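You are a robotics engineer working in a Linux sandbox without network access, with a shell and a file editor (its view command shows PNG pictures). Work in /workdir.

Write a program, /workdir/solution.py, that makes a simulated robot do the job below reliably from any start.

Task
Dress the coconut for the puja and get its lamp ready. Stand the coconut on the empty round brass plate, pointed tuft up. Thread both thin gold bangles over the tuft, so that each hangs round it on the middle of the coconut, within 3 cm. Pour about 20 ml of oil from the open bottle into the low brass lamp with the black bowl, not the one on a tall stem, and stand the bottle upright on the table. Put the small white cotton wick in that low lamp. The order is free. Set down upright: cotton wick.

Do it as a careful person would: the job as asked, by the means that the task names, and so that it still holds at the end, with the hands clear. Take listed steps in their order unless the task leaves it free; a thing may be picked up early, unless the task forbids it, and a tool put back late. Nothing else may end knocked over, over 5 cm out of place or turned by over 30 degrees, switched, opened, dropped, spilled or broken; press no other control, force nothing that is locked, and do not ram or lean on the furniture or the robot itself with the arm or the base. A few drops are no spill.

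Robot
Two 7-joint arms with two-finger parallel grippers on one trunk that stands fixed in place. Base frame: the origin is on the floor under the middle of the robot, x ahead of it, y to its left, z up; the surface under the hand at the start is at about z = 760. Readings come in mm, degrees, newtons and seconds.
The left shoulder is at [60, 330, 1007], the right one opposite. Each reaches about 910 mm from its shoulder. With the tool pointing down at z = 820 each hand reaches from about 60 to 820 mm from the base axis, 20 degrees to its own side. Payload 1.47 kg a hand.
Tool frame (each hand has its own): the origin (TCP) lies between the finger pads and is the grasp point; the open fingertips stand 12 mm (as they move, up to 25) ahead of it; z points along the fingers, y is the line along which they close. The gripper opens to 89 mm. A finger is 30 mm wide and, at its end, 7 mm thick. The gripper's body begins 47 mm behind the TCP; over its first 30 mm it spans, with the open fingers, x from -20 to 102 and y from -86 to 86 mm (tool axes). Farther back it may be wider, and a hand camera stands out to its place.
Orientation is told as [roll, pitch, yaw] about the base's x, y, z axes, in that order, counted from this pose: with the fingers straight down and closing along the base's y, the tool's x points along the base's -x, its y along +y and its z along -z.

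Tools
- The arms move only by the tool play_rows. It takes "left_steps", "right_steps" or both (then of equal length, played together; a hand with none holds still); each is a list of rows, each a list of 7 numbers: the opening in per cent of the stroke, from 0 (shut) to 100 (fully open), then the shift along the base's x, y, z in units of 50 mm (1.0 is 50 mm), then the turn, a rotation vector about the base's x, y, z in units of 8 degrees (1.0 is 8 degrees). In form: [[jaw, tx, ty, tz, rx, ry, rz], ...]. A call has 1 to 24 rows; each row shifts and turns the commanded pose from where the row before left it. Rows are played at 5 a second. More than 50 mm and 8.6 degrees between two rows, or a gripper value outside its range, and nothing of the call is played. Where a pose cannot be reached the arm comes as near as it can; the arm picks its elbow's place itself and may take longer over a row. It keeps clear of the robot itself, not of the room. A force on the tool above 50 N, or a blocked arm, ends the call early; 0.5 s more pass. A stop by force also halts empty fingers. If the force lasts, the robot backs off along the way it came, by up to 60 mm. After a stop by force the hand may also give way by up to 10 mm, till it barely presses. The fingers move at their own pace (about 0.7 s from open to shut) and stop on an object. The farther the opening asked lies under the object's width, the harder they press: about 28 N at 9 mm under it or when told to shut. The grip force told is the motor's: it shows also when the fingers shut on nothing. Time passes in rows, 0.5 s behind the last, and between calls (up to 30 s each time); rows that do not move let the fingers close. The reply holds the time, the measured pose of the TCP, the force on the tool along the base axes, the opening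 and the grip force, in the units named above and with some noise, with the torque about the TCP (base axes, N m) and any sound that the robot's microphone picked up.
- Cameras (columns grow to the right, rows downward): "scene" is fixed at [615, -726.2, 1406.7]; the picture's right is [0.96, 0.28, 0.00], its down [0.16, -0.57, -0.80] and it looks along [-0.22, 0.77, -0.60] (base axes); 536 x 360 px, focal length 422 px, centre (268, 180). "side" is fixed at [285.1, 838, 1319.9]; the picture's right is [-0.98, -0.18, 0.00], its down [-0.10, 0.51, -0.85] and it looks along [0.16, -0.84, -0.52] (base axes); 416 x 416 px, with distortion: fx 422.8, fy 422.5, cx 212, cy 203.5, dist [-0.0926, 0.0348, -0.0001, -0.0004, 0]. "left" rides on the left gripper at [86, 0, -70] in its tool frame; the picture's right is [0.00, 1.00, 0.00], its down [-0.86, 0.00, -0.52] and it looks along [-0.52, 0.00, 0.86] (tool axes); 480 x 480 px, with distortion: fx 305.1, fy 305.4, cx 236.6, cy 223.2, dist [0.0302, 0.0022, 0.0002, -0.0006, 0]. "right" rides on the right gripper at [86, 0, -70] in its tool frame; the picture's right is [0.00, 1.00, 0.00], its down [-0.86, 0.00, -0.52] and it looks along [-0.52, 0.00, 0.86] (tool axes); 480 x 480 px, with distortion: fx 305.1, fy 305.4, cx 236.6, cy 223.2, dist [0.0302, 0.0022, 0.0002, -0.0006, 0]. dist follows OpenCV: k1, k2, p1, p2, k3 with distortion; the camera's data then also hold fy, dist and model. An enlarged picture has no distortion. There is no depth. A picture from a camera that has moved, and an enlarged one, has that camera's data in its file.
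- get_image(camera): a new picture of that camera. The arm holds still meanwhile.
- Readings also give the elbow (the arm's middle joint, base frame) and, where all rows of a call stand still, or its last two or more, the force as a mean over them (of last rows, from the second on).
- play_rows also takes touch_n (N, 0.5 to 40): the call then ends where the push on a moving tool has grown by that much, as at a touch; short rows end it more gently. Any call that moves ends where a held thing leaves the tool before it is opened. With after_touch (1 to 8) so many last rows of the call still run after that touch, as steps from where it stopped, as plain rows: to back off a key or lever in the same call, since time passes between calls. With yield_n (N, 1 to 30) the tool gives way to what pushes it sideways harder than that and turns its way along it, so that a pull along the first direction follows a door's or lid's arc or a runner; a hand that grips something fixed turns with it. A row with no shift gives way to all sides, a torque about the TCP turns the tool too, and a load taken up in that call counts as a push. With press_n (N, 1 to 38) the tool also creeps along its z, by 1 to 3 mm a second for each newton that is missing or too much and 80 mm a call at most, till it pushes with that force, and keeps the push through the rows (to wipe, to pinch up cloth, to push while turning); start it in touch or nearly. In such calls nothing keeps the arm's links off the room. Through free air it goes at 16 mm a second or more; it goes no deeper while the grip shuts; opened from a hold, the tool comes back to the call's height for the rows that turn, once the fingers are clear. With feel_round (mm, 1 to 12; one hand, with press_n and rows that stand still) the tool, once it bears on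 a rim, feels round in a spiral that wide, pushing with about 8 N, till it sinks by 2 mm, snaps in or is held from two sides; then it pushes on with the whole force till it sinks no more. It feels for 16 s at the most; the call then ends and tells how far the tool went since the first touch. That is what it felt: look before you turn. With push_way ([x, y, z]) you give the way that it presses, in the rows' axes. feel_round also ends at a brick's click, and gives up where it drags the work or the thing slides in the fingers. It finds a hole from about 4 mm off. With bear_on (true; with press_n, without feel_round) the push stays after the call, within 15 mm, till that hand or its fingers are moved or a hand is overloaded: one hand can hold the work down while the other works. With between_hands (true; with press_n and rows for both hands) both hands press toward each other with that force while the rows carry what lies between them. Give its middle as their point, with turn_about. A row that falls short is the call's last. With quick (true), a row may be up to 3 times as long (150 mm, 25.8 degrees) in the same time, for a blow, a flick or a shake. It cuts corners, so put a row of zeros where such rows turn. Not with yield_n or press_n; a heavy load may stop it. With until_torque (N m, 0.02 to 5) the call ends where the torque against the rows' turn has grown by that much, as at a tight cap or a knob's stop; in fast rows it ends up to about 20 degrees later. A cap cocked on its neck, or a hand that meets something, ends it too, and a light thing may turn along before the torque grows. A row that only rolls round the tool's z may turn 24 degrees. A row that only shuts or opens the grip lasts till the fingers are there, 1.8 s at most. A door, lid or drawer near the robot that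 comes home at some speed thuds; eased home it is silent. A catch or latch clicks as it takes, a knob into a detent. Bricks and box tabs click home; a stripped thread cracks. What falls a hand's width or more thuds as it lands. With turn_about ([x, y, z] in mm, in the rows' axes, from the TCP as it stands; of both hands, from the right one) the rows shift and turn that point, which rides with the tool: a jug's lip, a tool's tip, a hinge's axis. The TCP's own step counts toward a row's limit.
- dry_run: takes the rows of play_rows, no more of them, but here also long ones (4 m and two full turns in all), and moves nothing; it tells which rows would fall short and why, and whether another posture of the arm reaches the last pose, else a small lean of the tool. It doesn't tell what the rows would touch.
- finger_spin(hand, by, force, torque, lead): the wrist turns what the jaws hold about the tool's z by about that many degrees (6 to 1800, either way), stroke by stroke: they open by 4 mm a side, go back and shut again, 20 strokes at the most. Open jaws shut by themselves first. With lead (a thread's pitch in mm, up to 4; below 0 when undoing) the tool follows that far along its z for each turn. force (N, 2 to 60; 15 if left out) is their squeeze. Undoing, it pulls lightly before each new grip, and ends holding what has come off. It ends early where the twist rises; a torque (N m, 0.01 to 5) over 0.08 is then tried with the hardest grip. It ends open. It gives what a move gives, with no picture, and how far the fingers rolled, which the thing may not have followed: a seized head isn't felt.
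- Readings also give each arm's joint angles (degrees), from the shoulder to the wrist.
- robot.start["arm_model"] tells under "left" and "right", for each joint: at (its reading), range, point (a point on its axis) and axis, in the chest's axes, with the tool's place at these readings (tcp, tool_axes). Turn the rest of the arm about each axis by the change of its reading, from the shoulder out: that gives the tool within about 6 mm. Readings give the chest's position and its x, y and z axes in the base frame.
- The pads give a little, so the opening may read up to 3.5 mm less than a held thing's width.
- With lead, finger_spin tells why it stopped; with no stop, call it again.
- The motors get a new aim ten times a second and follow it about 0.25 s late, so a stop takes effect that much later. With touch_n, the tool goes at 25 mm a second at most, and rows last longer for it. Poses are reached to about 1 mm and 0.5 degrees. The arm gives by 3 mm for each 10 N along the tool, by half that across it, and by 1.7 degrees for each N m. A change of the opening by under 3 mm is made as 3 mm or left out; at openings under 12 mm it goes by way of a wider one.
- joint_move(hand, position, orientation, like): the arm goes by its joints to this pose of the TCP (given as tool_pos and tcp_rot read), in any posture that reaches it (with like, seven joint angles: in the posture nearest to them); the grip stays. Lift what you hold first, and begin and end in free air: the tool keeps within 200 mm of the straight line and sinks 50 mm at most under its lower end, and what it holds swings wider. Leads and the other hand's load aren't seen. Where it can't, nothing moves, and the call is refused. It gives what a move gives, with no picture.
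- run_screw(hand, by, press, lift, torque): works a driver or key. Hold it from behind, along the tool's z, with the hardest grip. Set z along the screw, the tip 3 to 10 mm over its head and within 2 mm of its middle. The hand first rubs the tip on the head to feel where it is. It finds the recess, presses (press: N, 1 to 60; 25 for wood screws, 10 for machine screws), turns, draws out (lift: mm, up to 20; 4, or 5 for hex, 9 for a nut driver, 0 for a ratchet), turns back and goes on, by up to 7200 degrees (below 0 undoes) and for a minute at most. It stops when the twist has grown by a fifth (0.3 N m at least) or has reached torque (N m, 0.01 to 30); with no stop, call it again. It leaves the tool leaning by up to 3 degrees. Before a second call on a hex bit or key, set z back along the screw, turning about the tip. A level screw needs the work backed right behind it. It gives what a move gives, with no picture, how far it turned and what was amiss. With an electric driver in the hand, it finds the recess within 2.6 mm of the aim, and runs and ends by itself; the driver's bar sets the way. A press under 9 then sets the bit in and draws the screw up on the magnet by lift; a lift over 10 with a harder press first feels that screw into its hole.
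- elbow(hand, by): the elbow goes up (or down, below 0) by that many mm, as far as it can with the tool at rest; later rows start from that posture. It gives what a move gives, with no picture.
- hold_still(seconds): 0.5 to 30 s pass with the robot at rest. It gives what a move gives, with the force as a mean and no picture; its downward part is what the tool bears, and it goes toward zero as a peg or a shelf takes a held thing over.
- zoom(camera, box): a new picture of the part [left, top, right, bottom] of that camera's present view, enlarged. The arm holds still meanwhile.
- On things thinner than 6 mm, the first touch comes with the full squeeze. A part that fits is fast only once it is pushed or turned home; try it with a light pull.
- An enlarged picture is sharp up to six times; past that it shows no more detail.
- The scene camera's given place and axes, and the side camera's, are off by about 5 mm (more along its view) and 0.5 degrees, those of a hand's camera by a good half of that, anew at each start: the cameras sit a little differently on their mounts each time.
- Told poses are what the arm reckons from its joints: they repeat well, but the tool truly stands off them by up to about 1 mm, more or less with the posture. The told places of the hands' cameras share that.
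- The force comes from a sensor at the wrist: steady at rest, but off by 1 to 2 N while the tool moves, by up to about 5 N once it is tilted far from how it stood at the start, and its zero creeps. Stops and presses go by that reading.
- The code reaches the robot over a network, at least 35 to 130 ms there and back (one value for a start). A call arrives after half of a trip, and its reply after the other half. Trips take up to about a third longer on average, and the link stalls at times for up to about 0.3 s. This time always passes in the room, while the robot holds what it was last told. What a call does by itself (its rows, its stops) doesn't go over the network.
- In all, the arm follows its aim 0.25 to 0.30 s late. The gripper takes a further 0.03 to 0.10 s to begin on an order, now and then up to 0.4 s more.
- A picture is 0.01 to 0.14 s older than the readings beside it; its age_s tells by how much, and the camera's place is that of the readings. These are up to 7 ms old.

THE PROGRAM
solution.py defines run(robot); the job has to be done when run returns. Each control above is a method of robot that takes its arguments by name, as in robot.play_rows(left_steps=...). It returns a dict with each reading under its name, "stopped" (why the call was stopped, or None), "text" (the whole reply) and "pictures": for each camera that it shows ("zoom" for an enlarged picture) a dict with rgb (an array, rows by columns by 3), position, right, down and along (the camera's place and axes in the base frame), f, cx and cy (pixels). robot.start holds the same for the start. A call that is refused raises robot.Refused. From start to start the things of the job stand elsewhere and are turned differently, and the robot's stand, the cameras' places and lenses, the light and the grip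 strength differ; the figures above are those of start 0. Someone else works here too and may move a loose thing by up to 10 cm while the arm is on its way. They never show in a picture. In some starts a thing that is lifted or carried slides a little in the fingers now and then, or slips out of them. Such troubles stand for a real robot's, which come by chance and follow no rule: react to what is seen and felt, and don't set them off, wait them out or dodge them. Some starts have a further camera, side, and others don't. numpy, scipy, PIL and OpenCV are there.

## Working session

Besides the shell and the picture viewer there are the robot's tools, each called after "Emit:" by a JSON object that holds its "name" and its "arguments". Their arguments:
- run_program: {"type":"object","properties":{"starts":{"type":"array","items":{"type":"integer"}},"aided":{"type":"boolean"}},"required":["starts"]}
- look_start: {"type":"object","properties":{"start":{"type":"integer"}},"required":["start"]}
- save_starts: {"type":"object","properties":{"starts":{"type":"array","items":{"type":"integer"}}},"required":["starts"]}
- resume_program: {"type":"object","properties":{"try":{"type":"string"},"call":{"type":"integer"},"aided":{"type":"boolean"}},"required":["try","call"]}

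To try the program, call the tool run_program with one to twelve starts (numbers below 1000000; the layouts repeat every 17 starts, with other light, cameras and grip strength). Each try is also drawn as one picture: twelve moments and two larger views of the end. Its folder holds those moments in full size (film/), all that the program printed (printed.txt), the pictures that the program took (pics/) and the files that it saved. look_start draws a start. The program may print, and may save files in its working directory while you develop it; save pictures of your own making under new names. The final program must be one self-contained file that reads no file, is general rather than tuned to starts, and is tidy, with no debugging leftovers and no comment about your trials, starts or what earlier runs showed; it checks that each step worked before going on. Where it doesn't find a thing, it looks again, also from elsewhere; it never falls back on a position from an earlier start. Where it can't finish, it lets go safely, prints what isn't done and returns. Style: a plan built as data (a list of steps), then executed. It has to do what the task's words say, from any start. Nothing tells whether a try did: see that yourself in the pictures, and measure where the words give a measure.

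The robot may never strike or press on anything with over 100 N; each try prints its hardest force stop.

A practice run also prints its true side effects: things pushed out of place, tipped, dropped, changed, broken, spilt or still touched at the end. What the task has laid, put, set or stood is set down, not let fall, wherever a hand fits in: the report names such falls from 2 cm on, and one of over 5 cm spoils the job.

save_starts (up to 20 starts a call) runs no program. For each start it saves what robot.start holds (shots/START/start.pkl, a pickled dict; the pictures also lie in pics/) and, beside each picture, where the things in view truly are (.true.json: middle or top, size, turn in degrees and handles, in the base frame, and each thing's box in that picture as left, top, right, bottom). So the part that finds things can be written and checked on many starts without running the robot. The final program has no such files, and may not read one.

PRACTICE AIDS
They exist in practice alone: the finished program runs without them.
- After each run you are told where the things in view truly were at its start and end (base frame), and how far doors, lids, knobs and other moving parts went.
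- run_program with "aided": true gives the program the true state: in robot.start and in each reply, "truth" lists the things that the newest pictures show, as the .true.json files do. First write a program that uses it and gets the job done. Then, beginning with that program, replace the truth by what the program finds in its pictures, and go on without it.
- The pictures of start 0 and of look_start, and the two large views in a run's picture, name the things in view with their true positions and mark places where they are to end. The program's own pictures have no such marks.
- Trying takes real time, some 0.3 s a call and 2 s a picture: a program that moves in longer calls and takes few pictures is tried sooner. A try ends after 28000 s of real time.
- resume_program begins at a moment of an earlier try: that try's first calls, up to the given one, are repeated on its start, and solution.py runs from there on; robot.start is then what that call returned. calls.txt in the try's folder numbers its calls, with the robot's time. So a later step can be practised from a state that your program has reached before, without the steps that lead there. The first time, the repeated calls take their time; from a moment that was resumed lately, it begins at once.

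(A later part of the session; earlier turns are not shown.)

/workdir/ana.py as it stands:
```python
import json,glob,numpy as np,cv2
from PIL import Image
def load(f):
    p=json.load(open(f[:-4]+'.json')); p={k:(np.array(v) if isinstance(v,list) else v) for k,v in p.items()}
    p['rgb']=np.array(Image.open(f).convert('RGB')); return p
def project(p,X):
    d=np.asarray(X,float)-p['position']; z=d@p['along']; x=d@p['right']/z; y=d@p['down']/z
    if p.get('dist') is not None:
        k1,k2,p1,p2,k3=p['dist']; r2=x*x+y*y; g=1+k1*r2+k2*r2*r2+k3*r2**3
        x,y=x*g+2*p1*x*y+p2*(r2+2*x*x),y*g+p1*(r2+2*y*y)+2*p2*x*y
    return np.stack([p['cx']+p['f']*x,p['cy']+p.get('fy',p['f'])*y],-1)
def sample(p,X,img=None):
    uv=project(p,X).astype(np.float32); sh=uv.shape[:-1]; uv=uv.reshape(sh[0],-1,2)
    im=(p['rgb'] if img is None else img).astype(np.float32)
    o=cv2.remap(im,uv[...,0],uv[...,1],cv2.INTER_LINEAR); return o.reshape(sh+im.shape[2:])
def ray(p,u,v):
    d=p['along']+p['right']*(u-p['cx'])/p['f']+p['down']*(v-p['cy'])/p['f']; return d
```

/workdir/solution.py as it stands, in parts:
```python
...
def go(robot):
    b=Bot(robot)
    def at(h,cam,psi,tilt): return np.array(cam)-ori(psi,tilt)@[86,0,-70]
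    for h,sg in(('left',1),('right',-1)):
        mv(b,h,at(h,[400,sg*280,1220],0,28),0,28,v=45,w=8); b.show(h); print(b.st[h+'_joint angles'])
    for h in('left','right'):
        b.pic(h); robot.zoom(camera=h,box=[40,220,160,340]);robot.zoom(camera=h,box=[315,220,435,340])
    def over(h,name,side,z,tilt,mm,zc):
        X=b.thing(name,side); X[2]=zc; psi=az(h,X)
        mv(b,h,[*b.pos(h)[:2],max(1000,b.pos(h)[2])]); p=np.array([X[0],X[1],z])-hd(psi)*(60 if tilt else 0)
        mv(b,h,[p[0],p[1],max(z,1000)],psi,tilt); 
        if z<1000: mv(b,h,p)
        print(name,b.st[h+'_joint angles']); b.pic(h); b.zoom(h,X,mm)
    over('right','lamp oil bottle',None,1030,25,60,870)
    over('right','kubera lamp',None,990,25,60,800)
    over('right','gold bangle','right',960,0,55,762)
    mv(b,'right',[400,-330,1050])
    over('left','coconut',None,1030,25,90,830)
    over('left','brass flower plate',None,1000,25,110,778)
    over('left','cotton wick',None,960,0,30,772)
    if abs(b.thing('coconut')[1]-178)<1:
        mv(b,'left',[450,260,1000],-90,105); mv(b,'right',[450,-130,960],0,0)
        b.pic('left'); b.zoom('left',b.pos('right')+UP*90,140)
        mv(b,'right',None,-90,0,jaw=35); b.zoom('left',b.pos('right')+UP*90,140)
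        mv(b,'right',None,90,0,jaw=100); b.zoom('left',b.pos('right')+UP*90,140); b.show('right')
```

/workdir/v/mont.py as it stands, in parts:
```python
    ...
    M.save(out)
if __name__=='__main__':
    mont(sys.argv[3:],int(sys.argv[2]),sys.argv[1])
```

View /workdir/v/a.png

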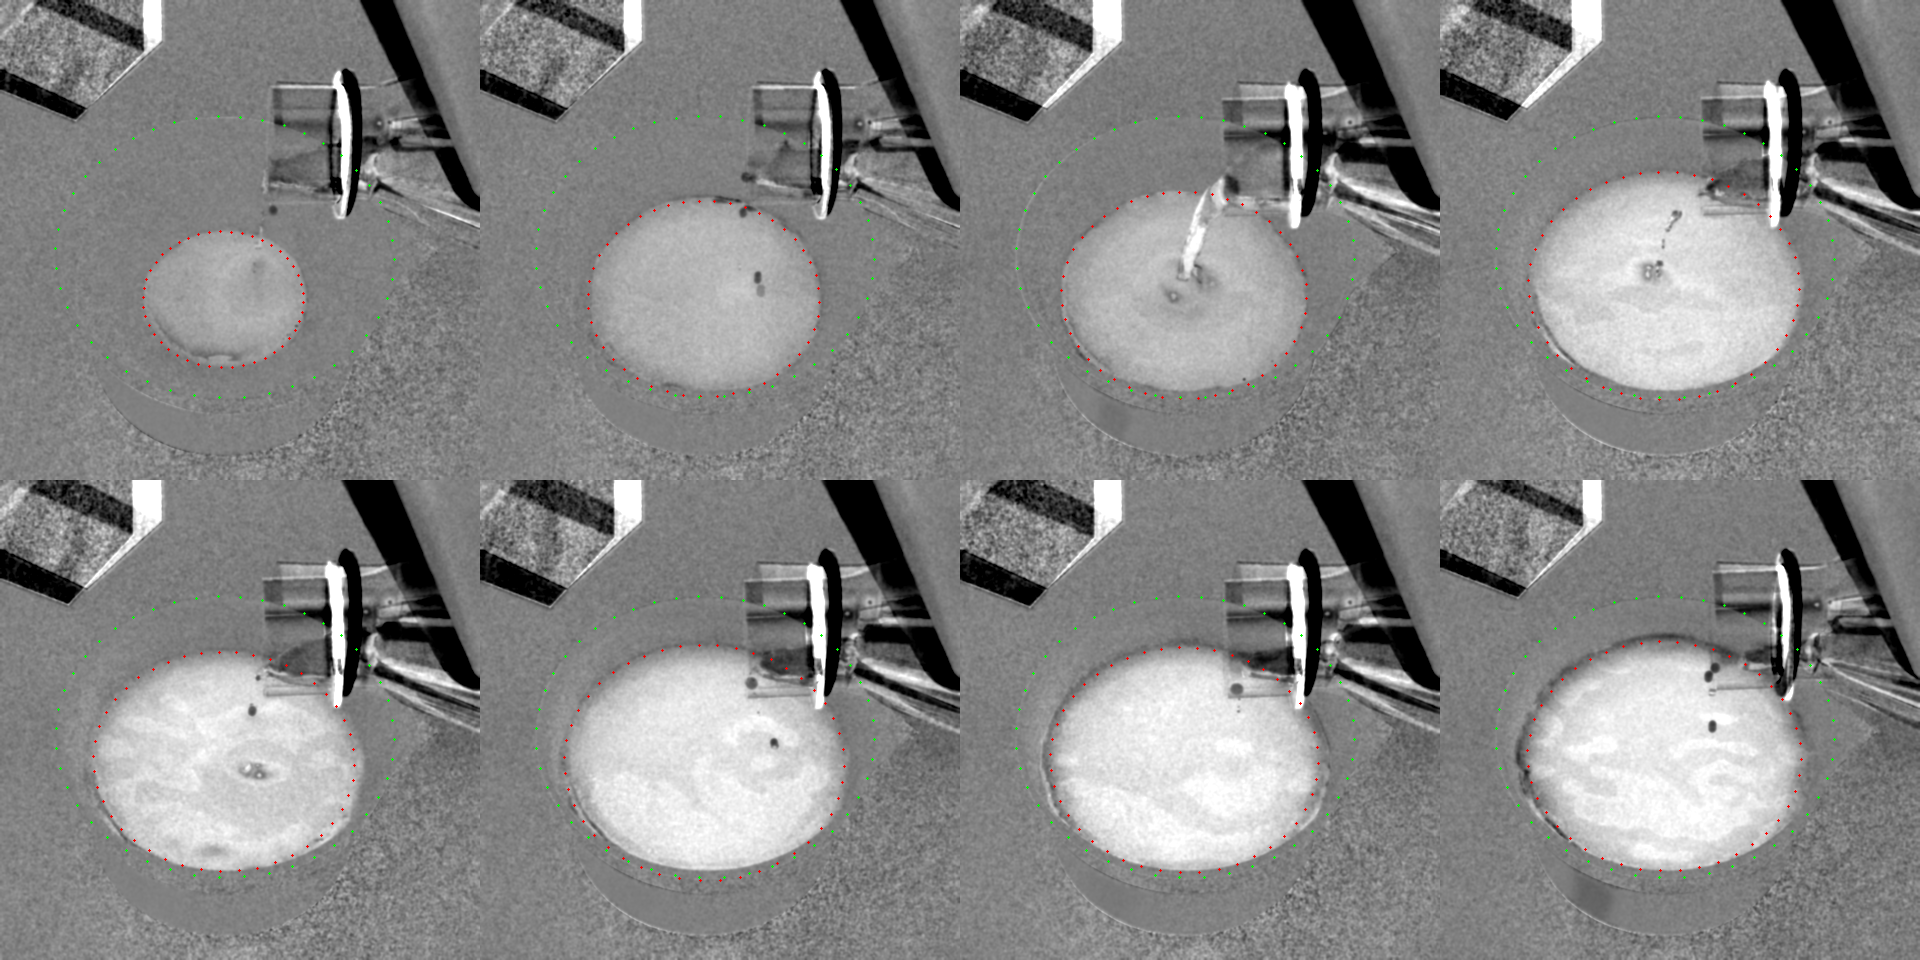

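```bash
cd /workdir
cat > /tmp/cue.py <<'E'
from ana import *
tiles=[]
for s,h in ((0,'left'),(1,'right'),(2,'left'),(9,'left'),(8,'left'),(12,'right')):
    f=sorted(glob.glob(f'runs/011_start{s}/pics/*_{h}.png'))[1]; p=load(f)
    rgb=p['rgb'][:250].astype(np.float32); L=np.log(rgb+4)
    Lb=np.log(cv2.GaussianBlur(rgb,(0,0),.7)+4)
    y=Lb[...,1]-.5*(Lb[...,0]+Lb[...,2]); b=Lb[...,2]-Lb[...,0]
    y0=np.median(y[60:200]); b0=np.median(b[60:200]); print(s,h,y0,b0)
    g=L.mean(-1); hp=np.abs(cv2.GaussianBlur(g,(0,0),.6)-cv2.GaussianBlur(g,(0,0),1.6)); r=cv2.medianBlur(np.clip(hp*2000,0,255).astype(np.uint8),7)
    print('   rough wood',np.median(r[60:200])/2000, 'p99',np.percentile(r,99)/2000)
    g3=lambda a:np.dstack([np.clip(a,0,255)]*3).astype(np.uint8)
    tiles.append(np.hstack([p['rgb'][:250],g3(128+(y-y0)*400),g3(128+(b-b0)*200),g3(r*2.)]))
Image.fromarray(np.vstack(tiles)).save('v/a.png')
E
python3 /tmp/cue.py
```

```text
0 left -0.0037310123 -0.71866894
   rough wood 0.019 p99 0.1275
1 right -0.011336565 -0.63287973
   rough wood 0.0085 p99 0.065
2 left -0.008734703 -0.7512777
   rough wood 0.011 p99 0.087
9 left -0.014578104 -0.6682235
   rough wood 0.0135 p99 0.0835
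8 left 0.007446766 -0.7273669
   rough wood 0.0115 p99 0.0995
12 right -0.009638548 -0.6872108
   rough wood 0.012 p99 0.1075
```

View /workdir/v/a.png

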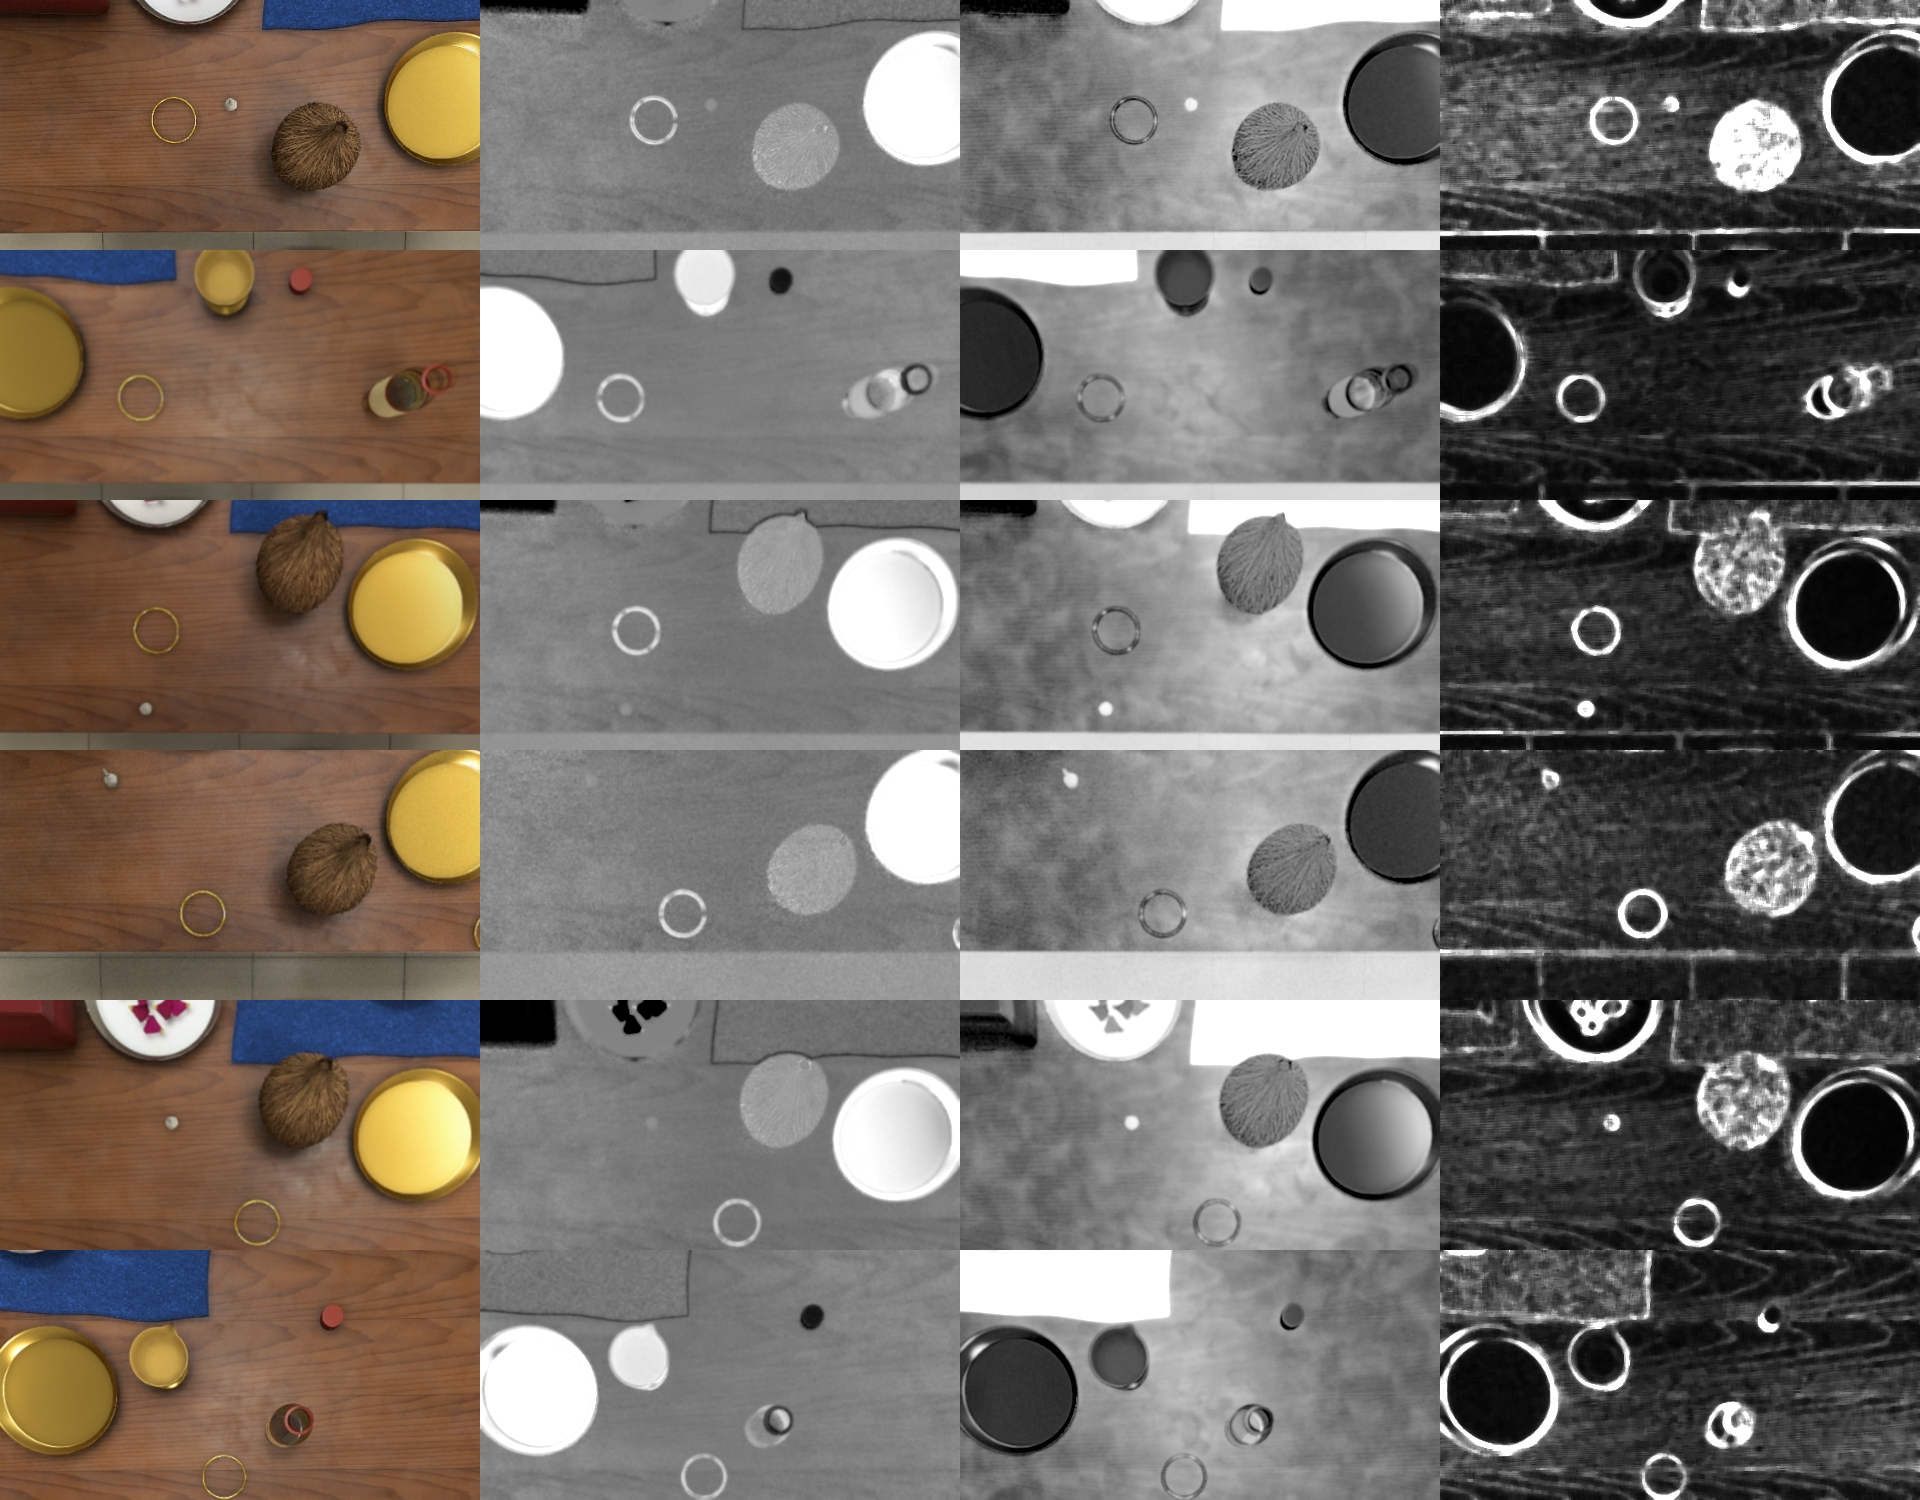

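```bash
mkdir -p /workdir/src; cd /workdir; cat > src/a_head.py <<'E'
"""Dress the coconut for the puja and get its lamp ready.

Lengths are in mm, angles in degrees and forces in N, all in the base frame.
The things are found with the two hand cameras; PLAN, at the end, lists the steps.
"""
import math
from collections import namedtuple

import cv2
import numpy as np
from scipy.spatial.transform import Rotation

TABLE = 760.0
UP = np.array([0.0, 0.0, 1.0])


class Setback(Exception):
    """A step did not go as planned; it is begun anew from a fresh look."""


def ensure(condition, trouble):
    if not condition:
        raise Setback(trouble)


def way(heading):
    """The level unit vector of a heading."""
    return np.array([math.cos(math.radians(heading)), math.sin(math.radians(heading)), 0.0])


def bearing(start, end):
    return math.degrees(math.atan2(end[1] - start[1], end[0] - start[0]))


def apart(a, b):
    """The distance of two points as seen from above."""
    return math.hypot(a[0] - b[0], a[1] - b[1])


def above(spot, z):
    return np.array([spot[0], spot[1], z], float)


def ramp(value, zero, one):
    return np.clip((value - zero) / (one - zero), 0.0, 1.0)


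E
cat > src/b_see.py <<'E'
# ---------------------------------------------------------------- seeing

# A thing is known by a level circle, at a height over its foot: a colour fills the
# ring `on` (inner and outer radius), and the colour `foil` is absent from the rings `off`.
Mark = namedtuple("Mark", "height colour on foil off least")
MARKS = {
    "plate": Mark(18, "brass", (79, 89.5), "brass", [(89.5, 99)], 0.45),
    "lamp": Mark(43, "brass", (22, 39), "brass", [(39, 47)], 0.5),
    "bottle": Mark(133, "red", (12.6, 15.6), "red", [(5, 11.5), (16.5, 21)], 0.3),
    "coconut": Mark(50, "husk", (35, 53.5), "husk", [(53.5, 66)], 0.45),
    "bangle": Mark(2.5, "brass", (32, 35), "brass", [(26, 30.5), (36.5, 41)], 0.25),
    "wick": Mark(5, "white", (0, 7.5), "solid", [(11, 17)], 0.4),
}
Sighting = namedtuple("Sighting", "score at")


def ring_kernel(radii, step):
    size = math.ceil(radii[1] / step) + 1
    radius = np.hypot(*np.mgrid[-size:size + 1, -size:size + 1]) * step
    kernel = ramp(radius, radii[1] + step / 2, radii[1] - step / 2)
    if radii[0] > 0:
        kernel *= ramp(radius, radii[0] - step / 2, radii[0] + step / 2)
    return (kernel / kernel.sum()).astype(np.float32)


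def level_grid(centre, reach, step):
    """Points round a centre at its height, with rows along x and columns along y."""
    counts = np.ceil(np.broadcast_to(reach, 2) / step).astype(int)
    x, y = np.mgrid[-counts[0]:counts[0] + 1, -counts[1]:counts[1] + 1] * step
    return centre + np.stack([x, y, np.zeros_like(x)], -1)


class View:
    """A picture, sorted into colours by ratios that do not depend on the exposure."""

    def __init__(self, picture):
        self.camera = {key: np.asarray(value, float) for key, value in picture.items()
                       if key in ("position", "right", "down", "along", "f", "fy", "cx", "cy", "dist")
                       and value is not None}
        rgb = cv2.GaussianBlur(np.asarray(picture["rgb"], np.float32), (0, 0), 0.7)
        red, green, blue = cv2.split(np.log(rgb + 4))
        yellow, cold = green - (red + blue) / 2, blue - red
        woody = (np.abs(yellow) < 0.06) & (cold < -0.4)
        if woody.mean() > 0.05:
            yellow = yellow - np.median(yellow[woody])
        self.light = (red + green) / 2
        wood = ramp(np.abs(yellow), 0.07, 0.04) * ramp(cold, -0.25, -0.35)
        self.colours = {
            "wood": wood,
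            "solid": 1 - np.maximum(wood, ramp(cold, 0.4, 0.6)),
            "brass": ramp(yellow, 0.11, 0.21) * ramp(cold, -0.3, -0.5),
            "husk": ramp(yellow, 0.025, 0.065) * ramp(yellow, 0.22, 0.17) * ramp(cold, -0.45, -0.6),
            "red": ramp(yellow, -0.06, -0.22) * ramp(cold, -0.3, -0.5),
            "white": ramp(np.abs(cold), 0.42, 0.26) * ramp(self.light, 4.0, 4.4),
        }

    def sample(self, layer, points):
        """The values of a layer of the picture at a 2-D array of points in the room."""
        camera = self.camera
        rays = points - camera["position"]
        depth = np.maximum(rays @ camera["along"], 1.0)
        x, y = np.clip(rays @ camera["right"] / depth, -2, 2), np.clip(rays @ camera["down"] / depth, -2, 2)
        k1, k2, p1, p2, k3 = camera.get("dist", np.zeros(5))
        r2 = x * x + y * y
        gain = 1 + r2 * (k1 + r2 * (k2 + r2 * k3))
        u = camera["cx"] + camera["f"] * (x * gain + 2 * p1 * x * y + p2 * (r2 + 2 * x * x))
        v = camera["cy"] + camera.get("fy", camera["f"]) * (y * gain + 2 * p2 * x * y + p1 * (r2 + 2 * y * y))
        return cv2.remap(layer.astype(np.float32), u.astype(np.float32), v.astype(np.float32), cv2.INTER_LINEAR)

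    def find(self, mark, near, reach, step=0.5):
        """Where things with this mark stand on the level of `near`, within reach of it; best first."""
        rim = mark.off[-1][1] + 2 * step
        grid = level_grid(near + mark.height * UP, np.add(reach, rim), step)
        colour, foil = (self.sample(self.colours[name], grid) for name in (mark.colour, mark.foil))
        score = cv2.filter2D(colour, -1, ring_kernel(mark.on, step))
        score -= np.max([cv2.filter2D(foil, -1, ring_kernel(radii, step)) for radii in mark.off], axis=0)
        inner = (slice(int(rim / step), -int(rim / step)),) * 2
        score, grid = score[inner], grid[inner]
        found = []
        while score.max() > mark.least and len(found) < 6:
            peak = np.unravel_index(score.argmax(), score.shape)
            found.append(Sighting(float(score[peak]), above(grid[peak], near[2])))
            score[np.linalg.norm(grid - grid[peak], axis=-1) < rim] = 0
        return found


E
cat > /tmp/t1.py <<'E'
from ana import *
import sys,time
exec(open('src/a_head.py').read()+open('src/b_see.py').read())
NM={'plate':'brass flower plate','lamp':'kubera lamp','bottle':'lamp oil bottle','coconut':'coconut','bangle':'gold bangle','wick':'cotton wick'}
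def truth(s):
    T={}
    for f in glob.glob(f'shots/{s}/pics/*.true.json'):
        for t in json.load(open(f))['things']:
            c=t.get('centre',t.get('top')); T.setdefault(t['name'],{})[(round(c[0]),round(c[1]))]=np.array(c)
    return {k:list(T[v].values()) for k,v in NM.items()}
if __name__=='__main__':
  for s in (0,1,2,5,6,8,9,12):
    T=truth(s); o=[]
    for h in('left','right'):
        V=View(load(sorted(glob.glob(f'runs/011_start{s}/pics/*_{h}.png'))[1]))
        for k,m in MARKS.items():
            for g in V.find(m._replace(least=m.least*.6),np.array([560,0,760.]),(240,650),1.5):
                d=min(apart(g.at,t) for t in T[k]); o.append(f"{h[0]}:{k[:4]} {g.score:.2f}/{d:.0f}" if d<15 else f"[{h[0]}:{k[:4]} {g.score:.2f} @{g.at[0]:.0f},{g.at[1]:.0f}]")
    print(s,' '.join(o)); o=[]
    for h,ks in(('right',('bottle','lamp','bangle')),('left',('coconut','plate','wick'))):
        for k,f in zip(ks,sorted(glob.glob(f'runs/011_start{s}/pics/*_{h}.png'))[2:]):
            t=min(T[k],key=lambda t:t[1]); V=View(load(f)); t0=time.time(); G=V.find(MARKS[k],above(t,760),120,.5 if k!='plate' else 1)
            g=G[0]; e=g.at-t; o.append(f"{k[:4]} {g.score:.2f} ({e[0]:.1f},{e[1]:.1f}){len(G) if len(G)>1 else ''}")
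    print('    close',' '.join(o),round(time.time()-t0,2))
E
python3 /tmp/t1.py
```

```text
0 l:plat 0.60/6 [l:lamp 0.38 @490,-4] [l:lamp 0.37 @590,2] l:coco 0.76/6 l:bang 0.37/5 l:wick 0.99/4 [l:wick 0.64 @686,404] [l:wick 0.64 @686,296] [l:wick 0.55 @356,622] [l:wick 0.55 @356,-68] [l:wick 0.37 @418,141] r:plat 0.76/8 r:lamp 0.79/6 [r:wick 0.63 @431,-303] [r:wick 0.62 @467,-252] [r:wick 0.59 @480,-297] [r:wick 0.58 @552,-267] [r:wick 0.54 @354,62] [r:wick 0.54 @352,-630]Traceback (most recent call last):
  File "/tmp/t1.py", line 23, in <module>
    g=G[0]; e=g.at-t; o.append(f"{k[:4]} {g.score:.2f} ({e[0]:.1f},{e[1]:.1f}){len(G) if len(G)>1 else ''}")
      ~^^^
IndexError: list index out of range
```

```bash
cd /workdir; cat > /tmp/t2.py <<'E'
import sys; sys.path.insert(0,'/tmp')
from t1 import *
def raw(p):
    rgb=cv2.GaussianBlur(p['rgb'].astype(np.float32),(0,0),.7); r,g,b=cv2.split(np.log(rgb+4)); return g-(r+b)/2,b-r,(r+g)/2
a=np.radians(np.arange(0,360,6.))
for s in range(17):
  T=truth(s); o=[]
  for h in('left','right'):
    fs=sorted(glob.glob(f'runs/011_start{s}/pics/*_{h}.png'))
    p=load(fs[1] if fs else f'shots/{s}/pics/000_{h}.png'); y,c,l=raw(p); V=View(p)
    w=(abs(y)<.06)&(c<-.3); o.append(f"| {h[0]} wood y{np.median(y[w]):.2f} c{np.median(c[w]):.2f} c95 {np.percentile(c[w],97):.2f} l{np.median(l[w]):.1f}")
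    def ring(t,r,z):
        P=(above(t,z)+r*np.stack([np.cos(a),np.sin(a),0*a],-1))[None]; return [V.sample(L,P) for L in (y,c,l)]
    def best(t,r,z,f):
        R=[ring(t+[dx,dy,0],r,z) for dx in range(-6,7) for dy in range(-6,7)]; q=max(R,key=f); return '%.2f,%.2f,%.1f'%tuple(np.median(x) for x in q)
    t=sorted(T['bangle'],key=lambda t:t[1])[1 if h=='left' else 0]; o.append('bang '+best(t,33.5,762.5,lambda q:q[0].mean()))
    if h=='left': o.append('wick '+best(T['wick'][0],4,765,lambda q:q[1].mean()))
    else: o.append('coll '+best(T['bottle'][0],14,893,lambda q:-q[0].mean()))
  print(s,' '.join(o))
E
python3 /tmp/t2.py
```

```text
0 | l wood y-0.02 c-0.64 c95 -0.40 l4.6 bang 0.17,-0.90,4.8 wick 0.03,-0.14,5.2 | r wood y-0.00 c-0.57 c95 -0.34 l4.6 bang 0.15,-0.61,4.8 coll 0.00,0.00,0.0
1 | l wood y-0.01 c-0.60 c95 -0.35 l4.6 bang 0.13,-0.56,4.9 wick 0.04,-0.08,5.1 | r wood y-0.01 c-0.62 c95 -0.40 l4.7 bang 0.15,-0.74,4.9 coll -0.18,-0.97,4.6
2 | l wood y-0.02 c-0.69 c95 -0.39 l4.5 bang 0.17,-0.90,4.7 wick 0.03,-0.14,5.0 | r wood y-0.02 c-0.68 c95 -0.45 l4.6 bang 0.15,-0.82,4.8 coll -0.18,-0.83,4.5
3 | l wood y-0.01 c-0.67 c95 -0.35 l4.7 bang 0.20,-1.00,4.7 wick 0.04,-0.14,5.3 | r wood y-0.01 c-0.66 c95 -0.31 l4.6 bang 0.09,-0.66,4.8 coll -0.06,-0.94,4.2
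4 | l wood y-0.01 c-0.64 c95 -0.35 l4.7 bang 0.17,-0.85,4.8 wick 0.04,-0.12,5.2 | r wood y-0.02 c-0.63 c95 -0.34 l4.6 bang 0.09,-0.59,4.9 coll -0.21,-1.01,4.6
5 | l wood y-0.01 c-0.66 c95 -0.37 l4.7 bang 0.17,-0.85,4.9 wick 0.04,-0.15,5.1 | r wood y-0.01 c-0.65 c95 -0.41 l4.6 bang 0.12,-0.66,4.8 coll -0.17,-0.77,4.6
6 | l wood y-0.01 c-0.67 c95 -0.38 l4.6 bang 0.10,-0.57,4.9 wick 0.03,-0.15,5.1 | r wood y0.00 c-0.57 c95 -0.35 l4.6 bang 0.13,-0.62,4.8 coll -0.15,-0.84,4.5
7 | l wood y-0.02 c-0.65 c95 -0.32 l4.5 bang 0.17,-0.80,4.6 wick 0.03,-0.12,4.9 | r wood y-0.02 c-0.68 c95 -0.32 l4.5 bang 0.11,-0.71,4.7 coll 0.00,0.00,0.0
8 | l wood y-0.01 c-0.68 c95 -0.36 l4.6 bang 0.15,-0.75,4.9 wick 0.03,-0.14,5.2 | r wood y-0.01 c-0.68 c95 -0.44 l4.6 bang 0.14,-0.75,4.7 coll -0.17,-0.82,4.5
9 | l wood y-0.02 c-0.60 c95 -0.37 l4.6 bang 0.18,-0.79,4.8 wick 0.03,-0.12,5.1 | r wood y0.00 c-0.53 c95 -0.33 l4.8 bang 0.19,-0.72,4.9 coll -0.15,-0.67,4.7
10 | l wood y0.00 c-0.59 c95 -0.32 l4.6 bang 0.00,0.00,0.0 wick 0.05,-0.17,5.0 | r wood y-0.00 c-0.64 c95 -0.37 l4.7 bang 0.13,-0.66,5.0 coll -0.13,-0.98,4.6
11 | l wood y-0.01 c-0.63 c95 -0.31 l4.6 bang 0.18,-0.81,4.8 wick 0.02,-0.21,3.5 | r wood y-0.00 c-0.68 c95 -0.31 l4.6 bang 0.11,-0.64,5.0 coll -0.14,-0.78,4.5
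12 | l wood y-0.02 c-0.62 c95 -0.35 l4.8 bang 0.14,-0.68,5.0 wick 0.02,-0.08,5.3 | r wood y-0.01 c-0.66 c95 -0.41 l4.7 bang 0.11,-0.72,4.9 coll -0.16,-0.74,4.7
13 | l wood y-0.01 c-0.68 c95 -0.31 l4.5 bang 0.12,-0.65,4.9 wick 0.02,-0.20,5.0 | r wood y-0.01 c-0.65 c95 -0.31 l4.6 bang 0.10,-0.62,5.0 coll -0.14,-0.75,4.5
14 | l wood y-0.00 c-0.66 c95 -0.37 l4.6 bang 0.18,-0.73,4.9 wick 0.04,-0.12,5.2 | r wood y-0.01 c-0.71 c95 -0.44 l4.7 bang 0.10,-0.65,4.9 coll -0.16,-1.07,4.5
15 | l wood y-0.02 c-0.61 c95 -0.33 l4.6 bang 0.18,-0.78,4.8 wick 0.02,-0.06,5.1 | r wood y0.00 c-0.70 c95 -0.38 l4.8 bang 0.14,-0.72,5.0 coll -0.00,-0.09,3.7
16 | l wood y-0.02 c-0.67 c95 -0.31 l4.6 bang 0.15,-0.79,4.9 wick 0.01,-0.17,5.1 | r wood y-0.02 c-0.66 c95 -0.33 l4.8 bang 0.12,-0.64,5.1 coll -0.18,-0.90,4.8
```

```bash
cd /workdir; python3 - <<'E'
s=open('src/b_see.py').read()
a=s.index('        rgb = cv2.GaussianBlur'); b=s.index('    def sample')
s=s[:a]+'''        rgb = cv2.GaussianBlur(np.asarray(picture["rgb"], np.float32), (0, 0), 0.6)
        red, green, blue = cv2.split(np.log(rgb + 4))
        self.light = (red + green) / 2
        yellow, pale = green - (red + blue) / 2, blue - red
        woody = (np.abs(yellow) < 0.05) & (pale < -0.3)
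        yellow += 0.01
        pale -= np.percentile(pale[woody], 40) if woody.mean() > 0.15 else -0.65
        warm, cloth = ramp(pale, 0.45, 0.28), ramp(pale, 1.1, 1.3)
        wood = ramp(np.abs(yellow), 0.08, 0.05) * warm
        self.colours = {
            "wood": wood,
            "solid": 1 - np.maximum(wood, cloth),
            "brass": ramp(yellow, 0.1, 0.2) * warm,
            "gold": ramp(yellow, 0.02, 0.14) * warm,
            "husk": ramp(yellow, 0.025, 0.065) * ramp(yellow, 0.22, 0.17) * ramp(pale, 0.25, 0.1),
            "red": ramp(yellow, -0.02, -0.16) * warm,
            "white": (1 - warm) * ramp(pale, 1.0, 0.85) * ramp(self.light, 4.0, 4.4),
        }

'''+s[b:]
s=s.replace('Mark(2.5, "brass", (32, 35), "brass"','Mark(2.5, "gold", (32, 35), "gold"').replace('score -= np.max(','score -= 1.5 * np.max(')
open('src/b_see.py','w').write(s)
s=open('/tmp/t1.py').read().replace("g=G[0]; e","g=(G+[Sighting(0,t)])[0]; e")
open('/tmp/t1.py','w').write(s)
E
python3 /tmp/t1.py
```

```text
0 l:plat 0.57/6 l:coco 0.65/5 l:bang 0.25/5 l:wick 0.99/4 [l:wick 0.48 @688,292] [l:wick 0.46 @686,404] [l:wick 0.33 @356,624] [l:wick 0.33 @356,-68] r:plat 0.77/8 r:lamp 0.69/6 [r:wick 0.31 @352,-630] [r:wick 0.26 @354,62]
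    close bott 0.71 (-0.5,-1.0) lamp 0.89 (-2.5,-1.0) bang 0.00 (0.0,0.0) coco 0.76 (3.5,1.5) plat 0.90 (4.0,2.0) wick 1.00 (3.5,3.0) 0.04
1 l:plat 0.87/3 l:coco 0.38/2 l:bang 0.18/2 l:wick 0.96/2 [l:wick 0.47 @684,344] [l:wick 0.46 @683,453] [l:wick 0.31 @354,-70] [l:wick 0.31 @356,620] r:plat 0.53/5 r:lamp 0.60/12 r:bott 0.62/2 [r:wick 0.33 @352,-628] [r:wick 0.28 @352,62]
    close bott 0.80 (0.0,1.5) lamp 0.89 (-1.0,1.5) bang 0.00 (0.0,0.0) coco 0.80 (1.0,3.0) plat 0.93 (2.0,2.0) wick 1.00 (2.0,3.5) 0.04
2 l:plat 0.90/5 l:coco 0.61/2 l:wick 0.99/1 [l:wick 0.47 @682,453] [l:wick 0.46 @684,333] [l:wick 0.32 @352,-72] [l:wick 0.32 @354,618] [l:wick 0.26 @606,262] r:plat 0.50/2 r:lamp 0.85/1 r:bott 0.54/2 [r:wick 0.32 @354,-632] [r:wick 0.32 @352,60]
    close bott 0.84 (0.5,1.0) lamp 0.89 (0.0,1.5) bang 0.39 (-1.0,1.5) coco 0.89 (-0.5,-0.5) plat 0.90 (-1.0,0.0) wick 0.97 (0.0,0.0) 0.04
5 l:plat 0.59/6 l:coco 0.54/3 l:wick 0.88/2 [l:wick 0.36 @686,256] [l:wick 0.36 @684,-12] [l:wick 0.35 @684,435] [l:wick 0.28 @686,-33] r:plat 0.75/4 r:lamp 0.74/2 r:bott 0.52/4 r:bang 0.17/5
    close bott 0.78 (2.5,-1.0) lamp 0.90 (2.0,0.5) bang 0.00 (0.0,0.0) coco 0.75 (-1.5,1.0) plat 0.88 (-4.0,0.0) wick 1.00 (-1.5,0.5) 0.04
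6 l:plat 0.88/5 l:coco 0.61/3 l:wick 0.99/3 [l:wick 0.47 @684,334] [l:wick 0.45 @683,452] [l:wick 0.32 @356,620] [l:wick 0.31 @352,-69] [l:wick 0.26 @608,261] r:plat 0.54/5 r:lamp 0.71/2 r:bott 0.57/2 [r:wick 0.31 @356,-630]
    close bott 0.77 (0.5,-0.5) lamp 0.89 (0.0,0.5) bang 0.00 (0.0,0.0) coco 0.90 (0.0,-1.0) plat 0.87 (-1.0,0.0) wick 1.00 (0.5,-1.0) 0.04
8 l:plat 0.65/3 l:coco 0.55/5 l:bang 0.36/2 l:wick 0.99/1 [l:wick 0.42 @678,486] [l:wick 0.37 @682,312] r:plat 0.51/3 r:lamp 0.77/4 r:bott 0.74/5 r:bang 0.21/5 [r:wick 0.28 @594,-300] [r:wick 0.26 @468,-306]
    close bott 0.82 (0.0,3.0) lamp 0.88 (-2.5,2.5) bang 0.39 (-2.0,3.0) coco 0.68 (-1.5,0.0) plat 0.65 (-1.0,0.0) wick 1.00 (0.5,-0.5)3 0.05
9 l:plat 0.57/7 l:coco 0.59/2 l:bang 0.15/2 l:wick 0.97/2 [l:wick 0.32 @401,620] [l:wick 0.28 @398,-66] [l:wick 0.27 @425,122] r:plat 0.68/3 r:lamp 0.49/2 r:bott 0.54/1 [r:wick 0.31 @404,-627]
    close bott 0.87 (0.5,-0.5) lamp 0.88 (-0.5,0.0) bang 0.39 (-0.5,0.0) coco 0.79 (-1.5,2.0) plat 0.92 (-1.0,2.0) wick 1.00 (-1.5,-0.5) 0.04
12 l:plat 0.53/4 l:coco 0.50/7 l:bang 0.35/5 l:wick 0.96/4 [l:wick 0.35 @686,254] [l:wick 0.28 @422,152] [l:wick 0.25 @684,434] r:plat 0.74/4 r:lamp 0.72/2 r:bott 0.51/2 [r:wick 0.26 @626,-244]
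    close bott 0.78 (1.0,1.0) lamp 0.88 (0.0,1.0) bang 0.00 (0.0,0.0) coco 0.69 (-4.5,-2.0) plat 0.84 (-5.0,-1.0) wick 0.97 (-1.0,-2.5) 0.04
```

```bash
cd /workdir; sed -i 's/Mark(2.5, "gold", (32, 35), "gold", \[(26, 30.5), (36.5, 41)\], 0.25)/Mark(2.5, "gold", (32, 35), "gold", [(23, 28), (39, 44)], 0.3)/; s/"solid", \[(11, 17)\], 0.4)/"solid", [(11, 17)], 0.55)/' src/b_see.py; python3 /tmp/t1.py | grep -o "[rl]:bang [0-9./]*\|\[.:bang[^]]*\]\| bang [^)]*)" | tr '\n' ' '; cat > /tmp/wl2.py <<'E'
from ana import *
exec(open('src/a_head.py').read()+open('src/b_see.py').read())
D='runs/005_start0/pics/'
BOWL=np.array([(4,22),(26,22.2),(28,23),(29.5,25),(32,29),(33.25,31),(34.5,34.5),(35.5,39)])
s=np.r_[0,np.cumsum(np.hypot(*np.diff(BOWL,axis=0).T))]; S=np.arange(0,s[-1],.2); r=np.interp(S,s,BOWL[:,0]); z=np.interp(S,s,BOWL[:,1])
img=np.full((900,1500,3),255,np.uint8)
for k,n in enumerate(['047','061','065','067','071','077','095']):
    p=load(D+n+'_zoom.png'); V=View(p)
    g=V.find(Mark(43,'brass',(36.5,39),'brass',[(39,41.5)],-1),np.array([590,-200,760.]),8,.25)[0]; print(n,g)
    a=np.radians(-90+np.arange(-70,71,2.))
    P=g.at+np.stack([r[:,None]*np.cos(a),r[:,None]*np.sin(a),z[:,None]+0*a],-1)
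    L=np.log(p['rgb'].astype(np.float32)+4)
    for j,(lay,col) in enumerate(((L[...,0],(255,0,0)),(L[...,1],(0,150,0)),(L[...,2],(0,0,255)))):
        A=V.sample(lay,P); d=np.median(A[4:]-A[:-4],axis=1); pr=np.median(A,axis=1)
        pts=np.stack([S[2:-2]*16,110+k*120-d*700],-1).astype(np.int32); cv2.polylines(img,[pts],False,col,1)
        pts=np.stack([750+S*16,70+k*120-(pr-pr[-1])*130],-1).astype(np.int32); cv2.polylines(img,[pts],False,col,1)
        if j==1: i=d.argmax()+2; print('   ',round(d.max(),3),round(r[i],1),round(z[i],1))
Image.fromarray(img).save('v/a.png')
E
python3 /tmp/wl2.py
```

```text
l:bang 0.82/5 r:bang 0.63/3  bang 0.65 (-1.5,-1.5) l:bang 0.74/2 r:bang 0.62/1  bang 0.72 (-2.0,1.0) l:bang 0.67/2 r:bang 0.73/3  bang 0.78 (-1.0,1.5) l:bang 0.82/2 r:bang 0.67/5  bang 0.62 (2.5,0.0) l:bang 0.56/0 r:bang 0.64/1  bang 0.59 (0.0,-0.5) l:bang 0.86/4 r:bang 0.74/5  bang 0.75 (-2.0,3.0) l:bang 0.81/2 l:bang 0.20/4 r:bang 0.75/1  bang 0.81 (-0.5,0.0) l:bang 0.77/5 r:bang 0.62/1  bang 0.55 (-0.5,1.0) 047 Sighting(score=0.3441687822341919, at=array([ 593.  , -199.75,  760.  ]))
    0.02 35.4 38.4
061 Sighting(score=0.31615179777145386, at=array([ 593. , -199.5,  760. ]))
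    0.1 19.8 22.1
065 Sighting(score=0.3110485076904297, at=array([ 593. , -199.5,  760. ]))
    0.127 28.7 24.0
067 Sighting(score=0.2560036778450012, at=array([ 593. , -199.5,  760. ]))
    0.053 29.8 25.5
071 Sighting(score=0.2610262632369995, at=array([ 593. , -199.5,  760. ]))
    0.129 32.8 30.2
077 Sighting(score=0.2811651825904846, at=array([ 593. , -199.5,  760. ]))
    0.085 33.6 32.0
095 Sighting(score=0.3191818594932556, at=array([ 593. , -199.5,  760. ]))
    0.132 34.2 33.7
```

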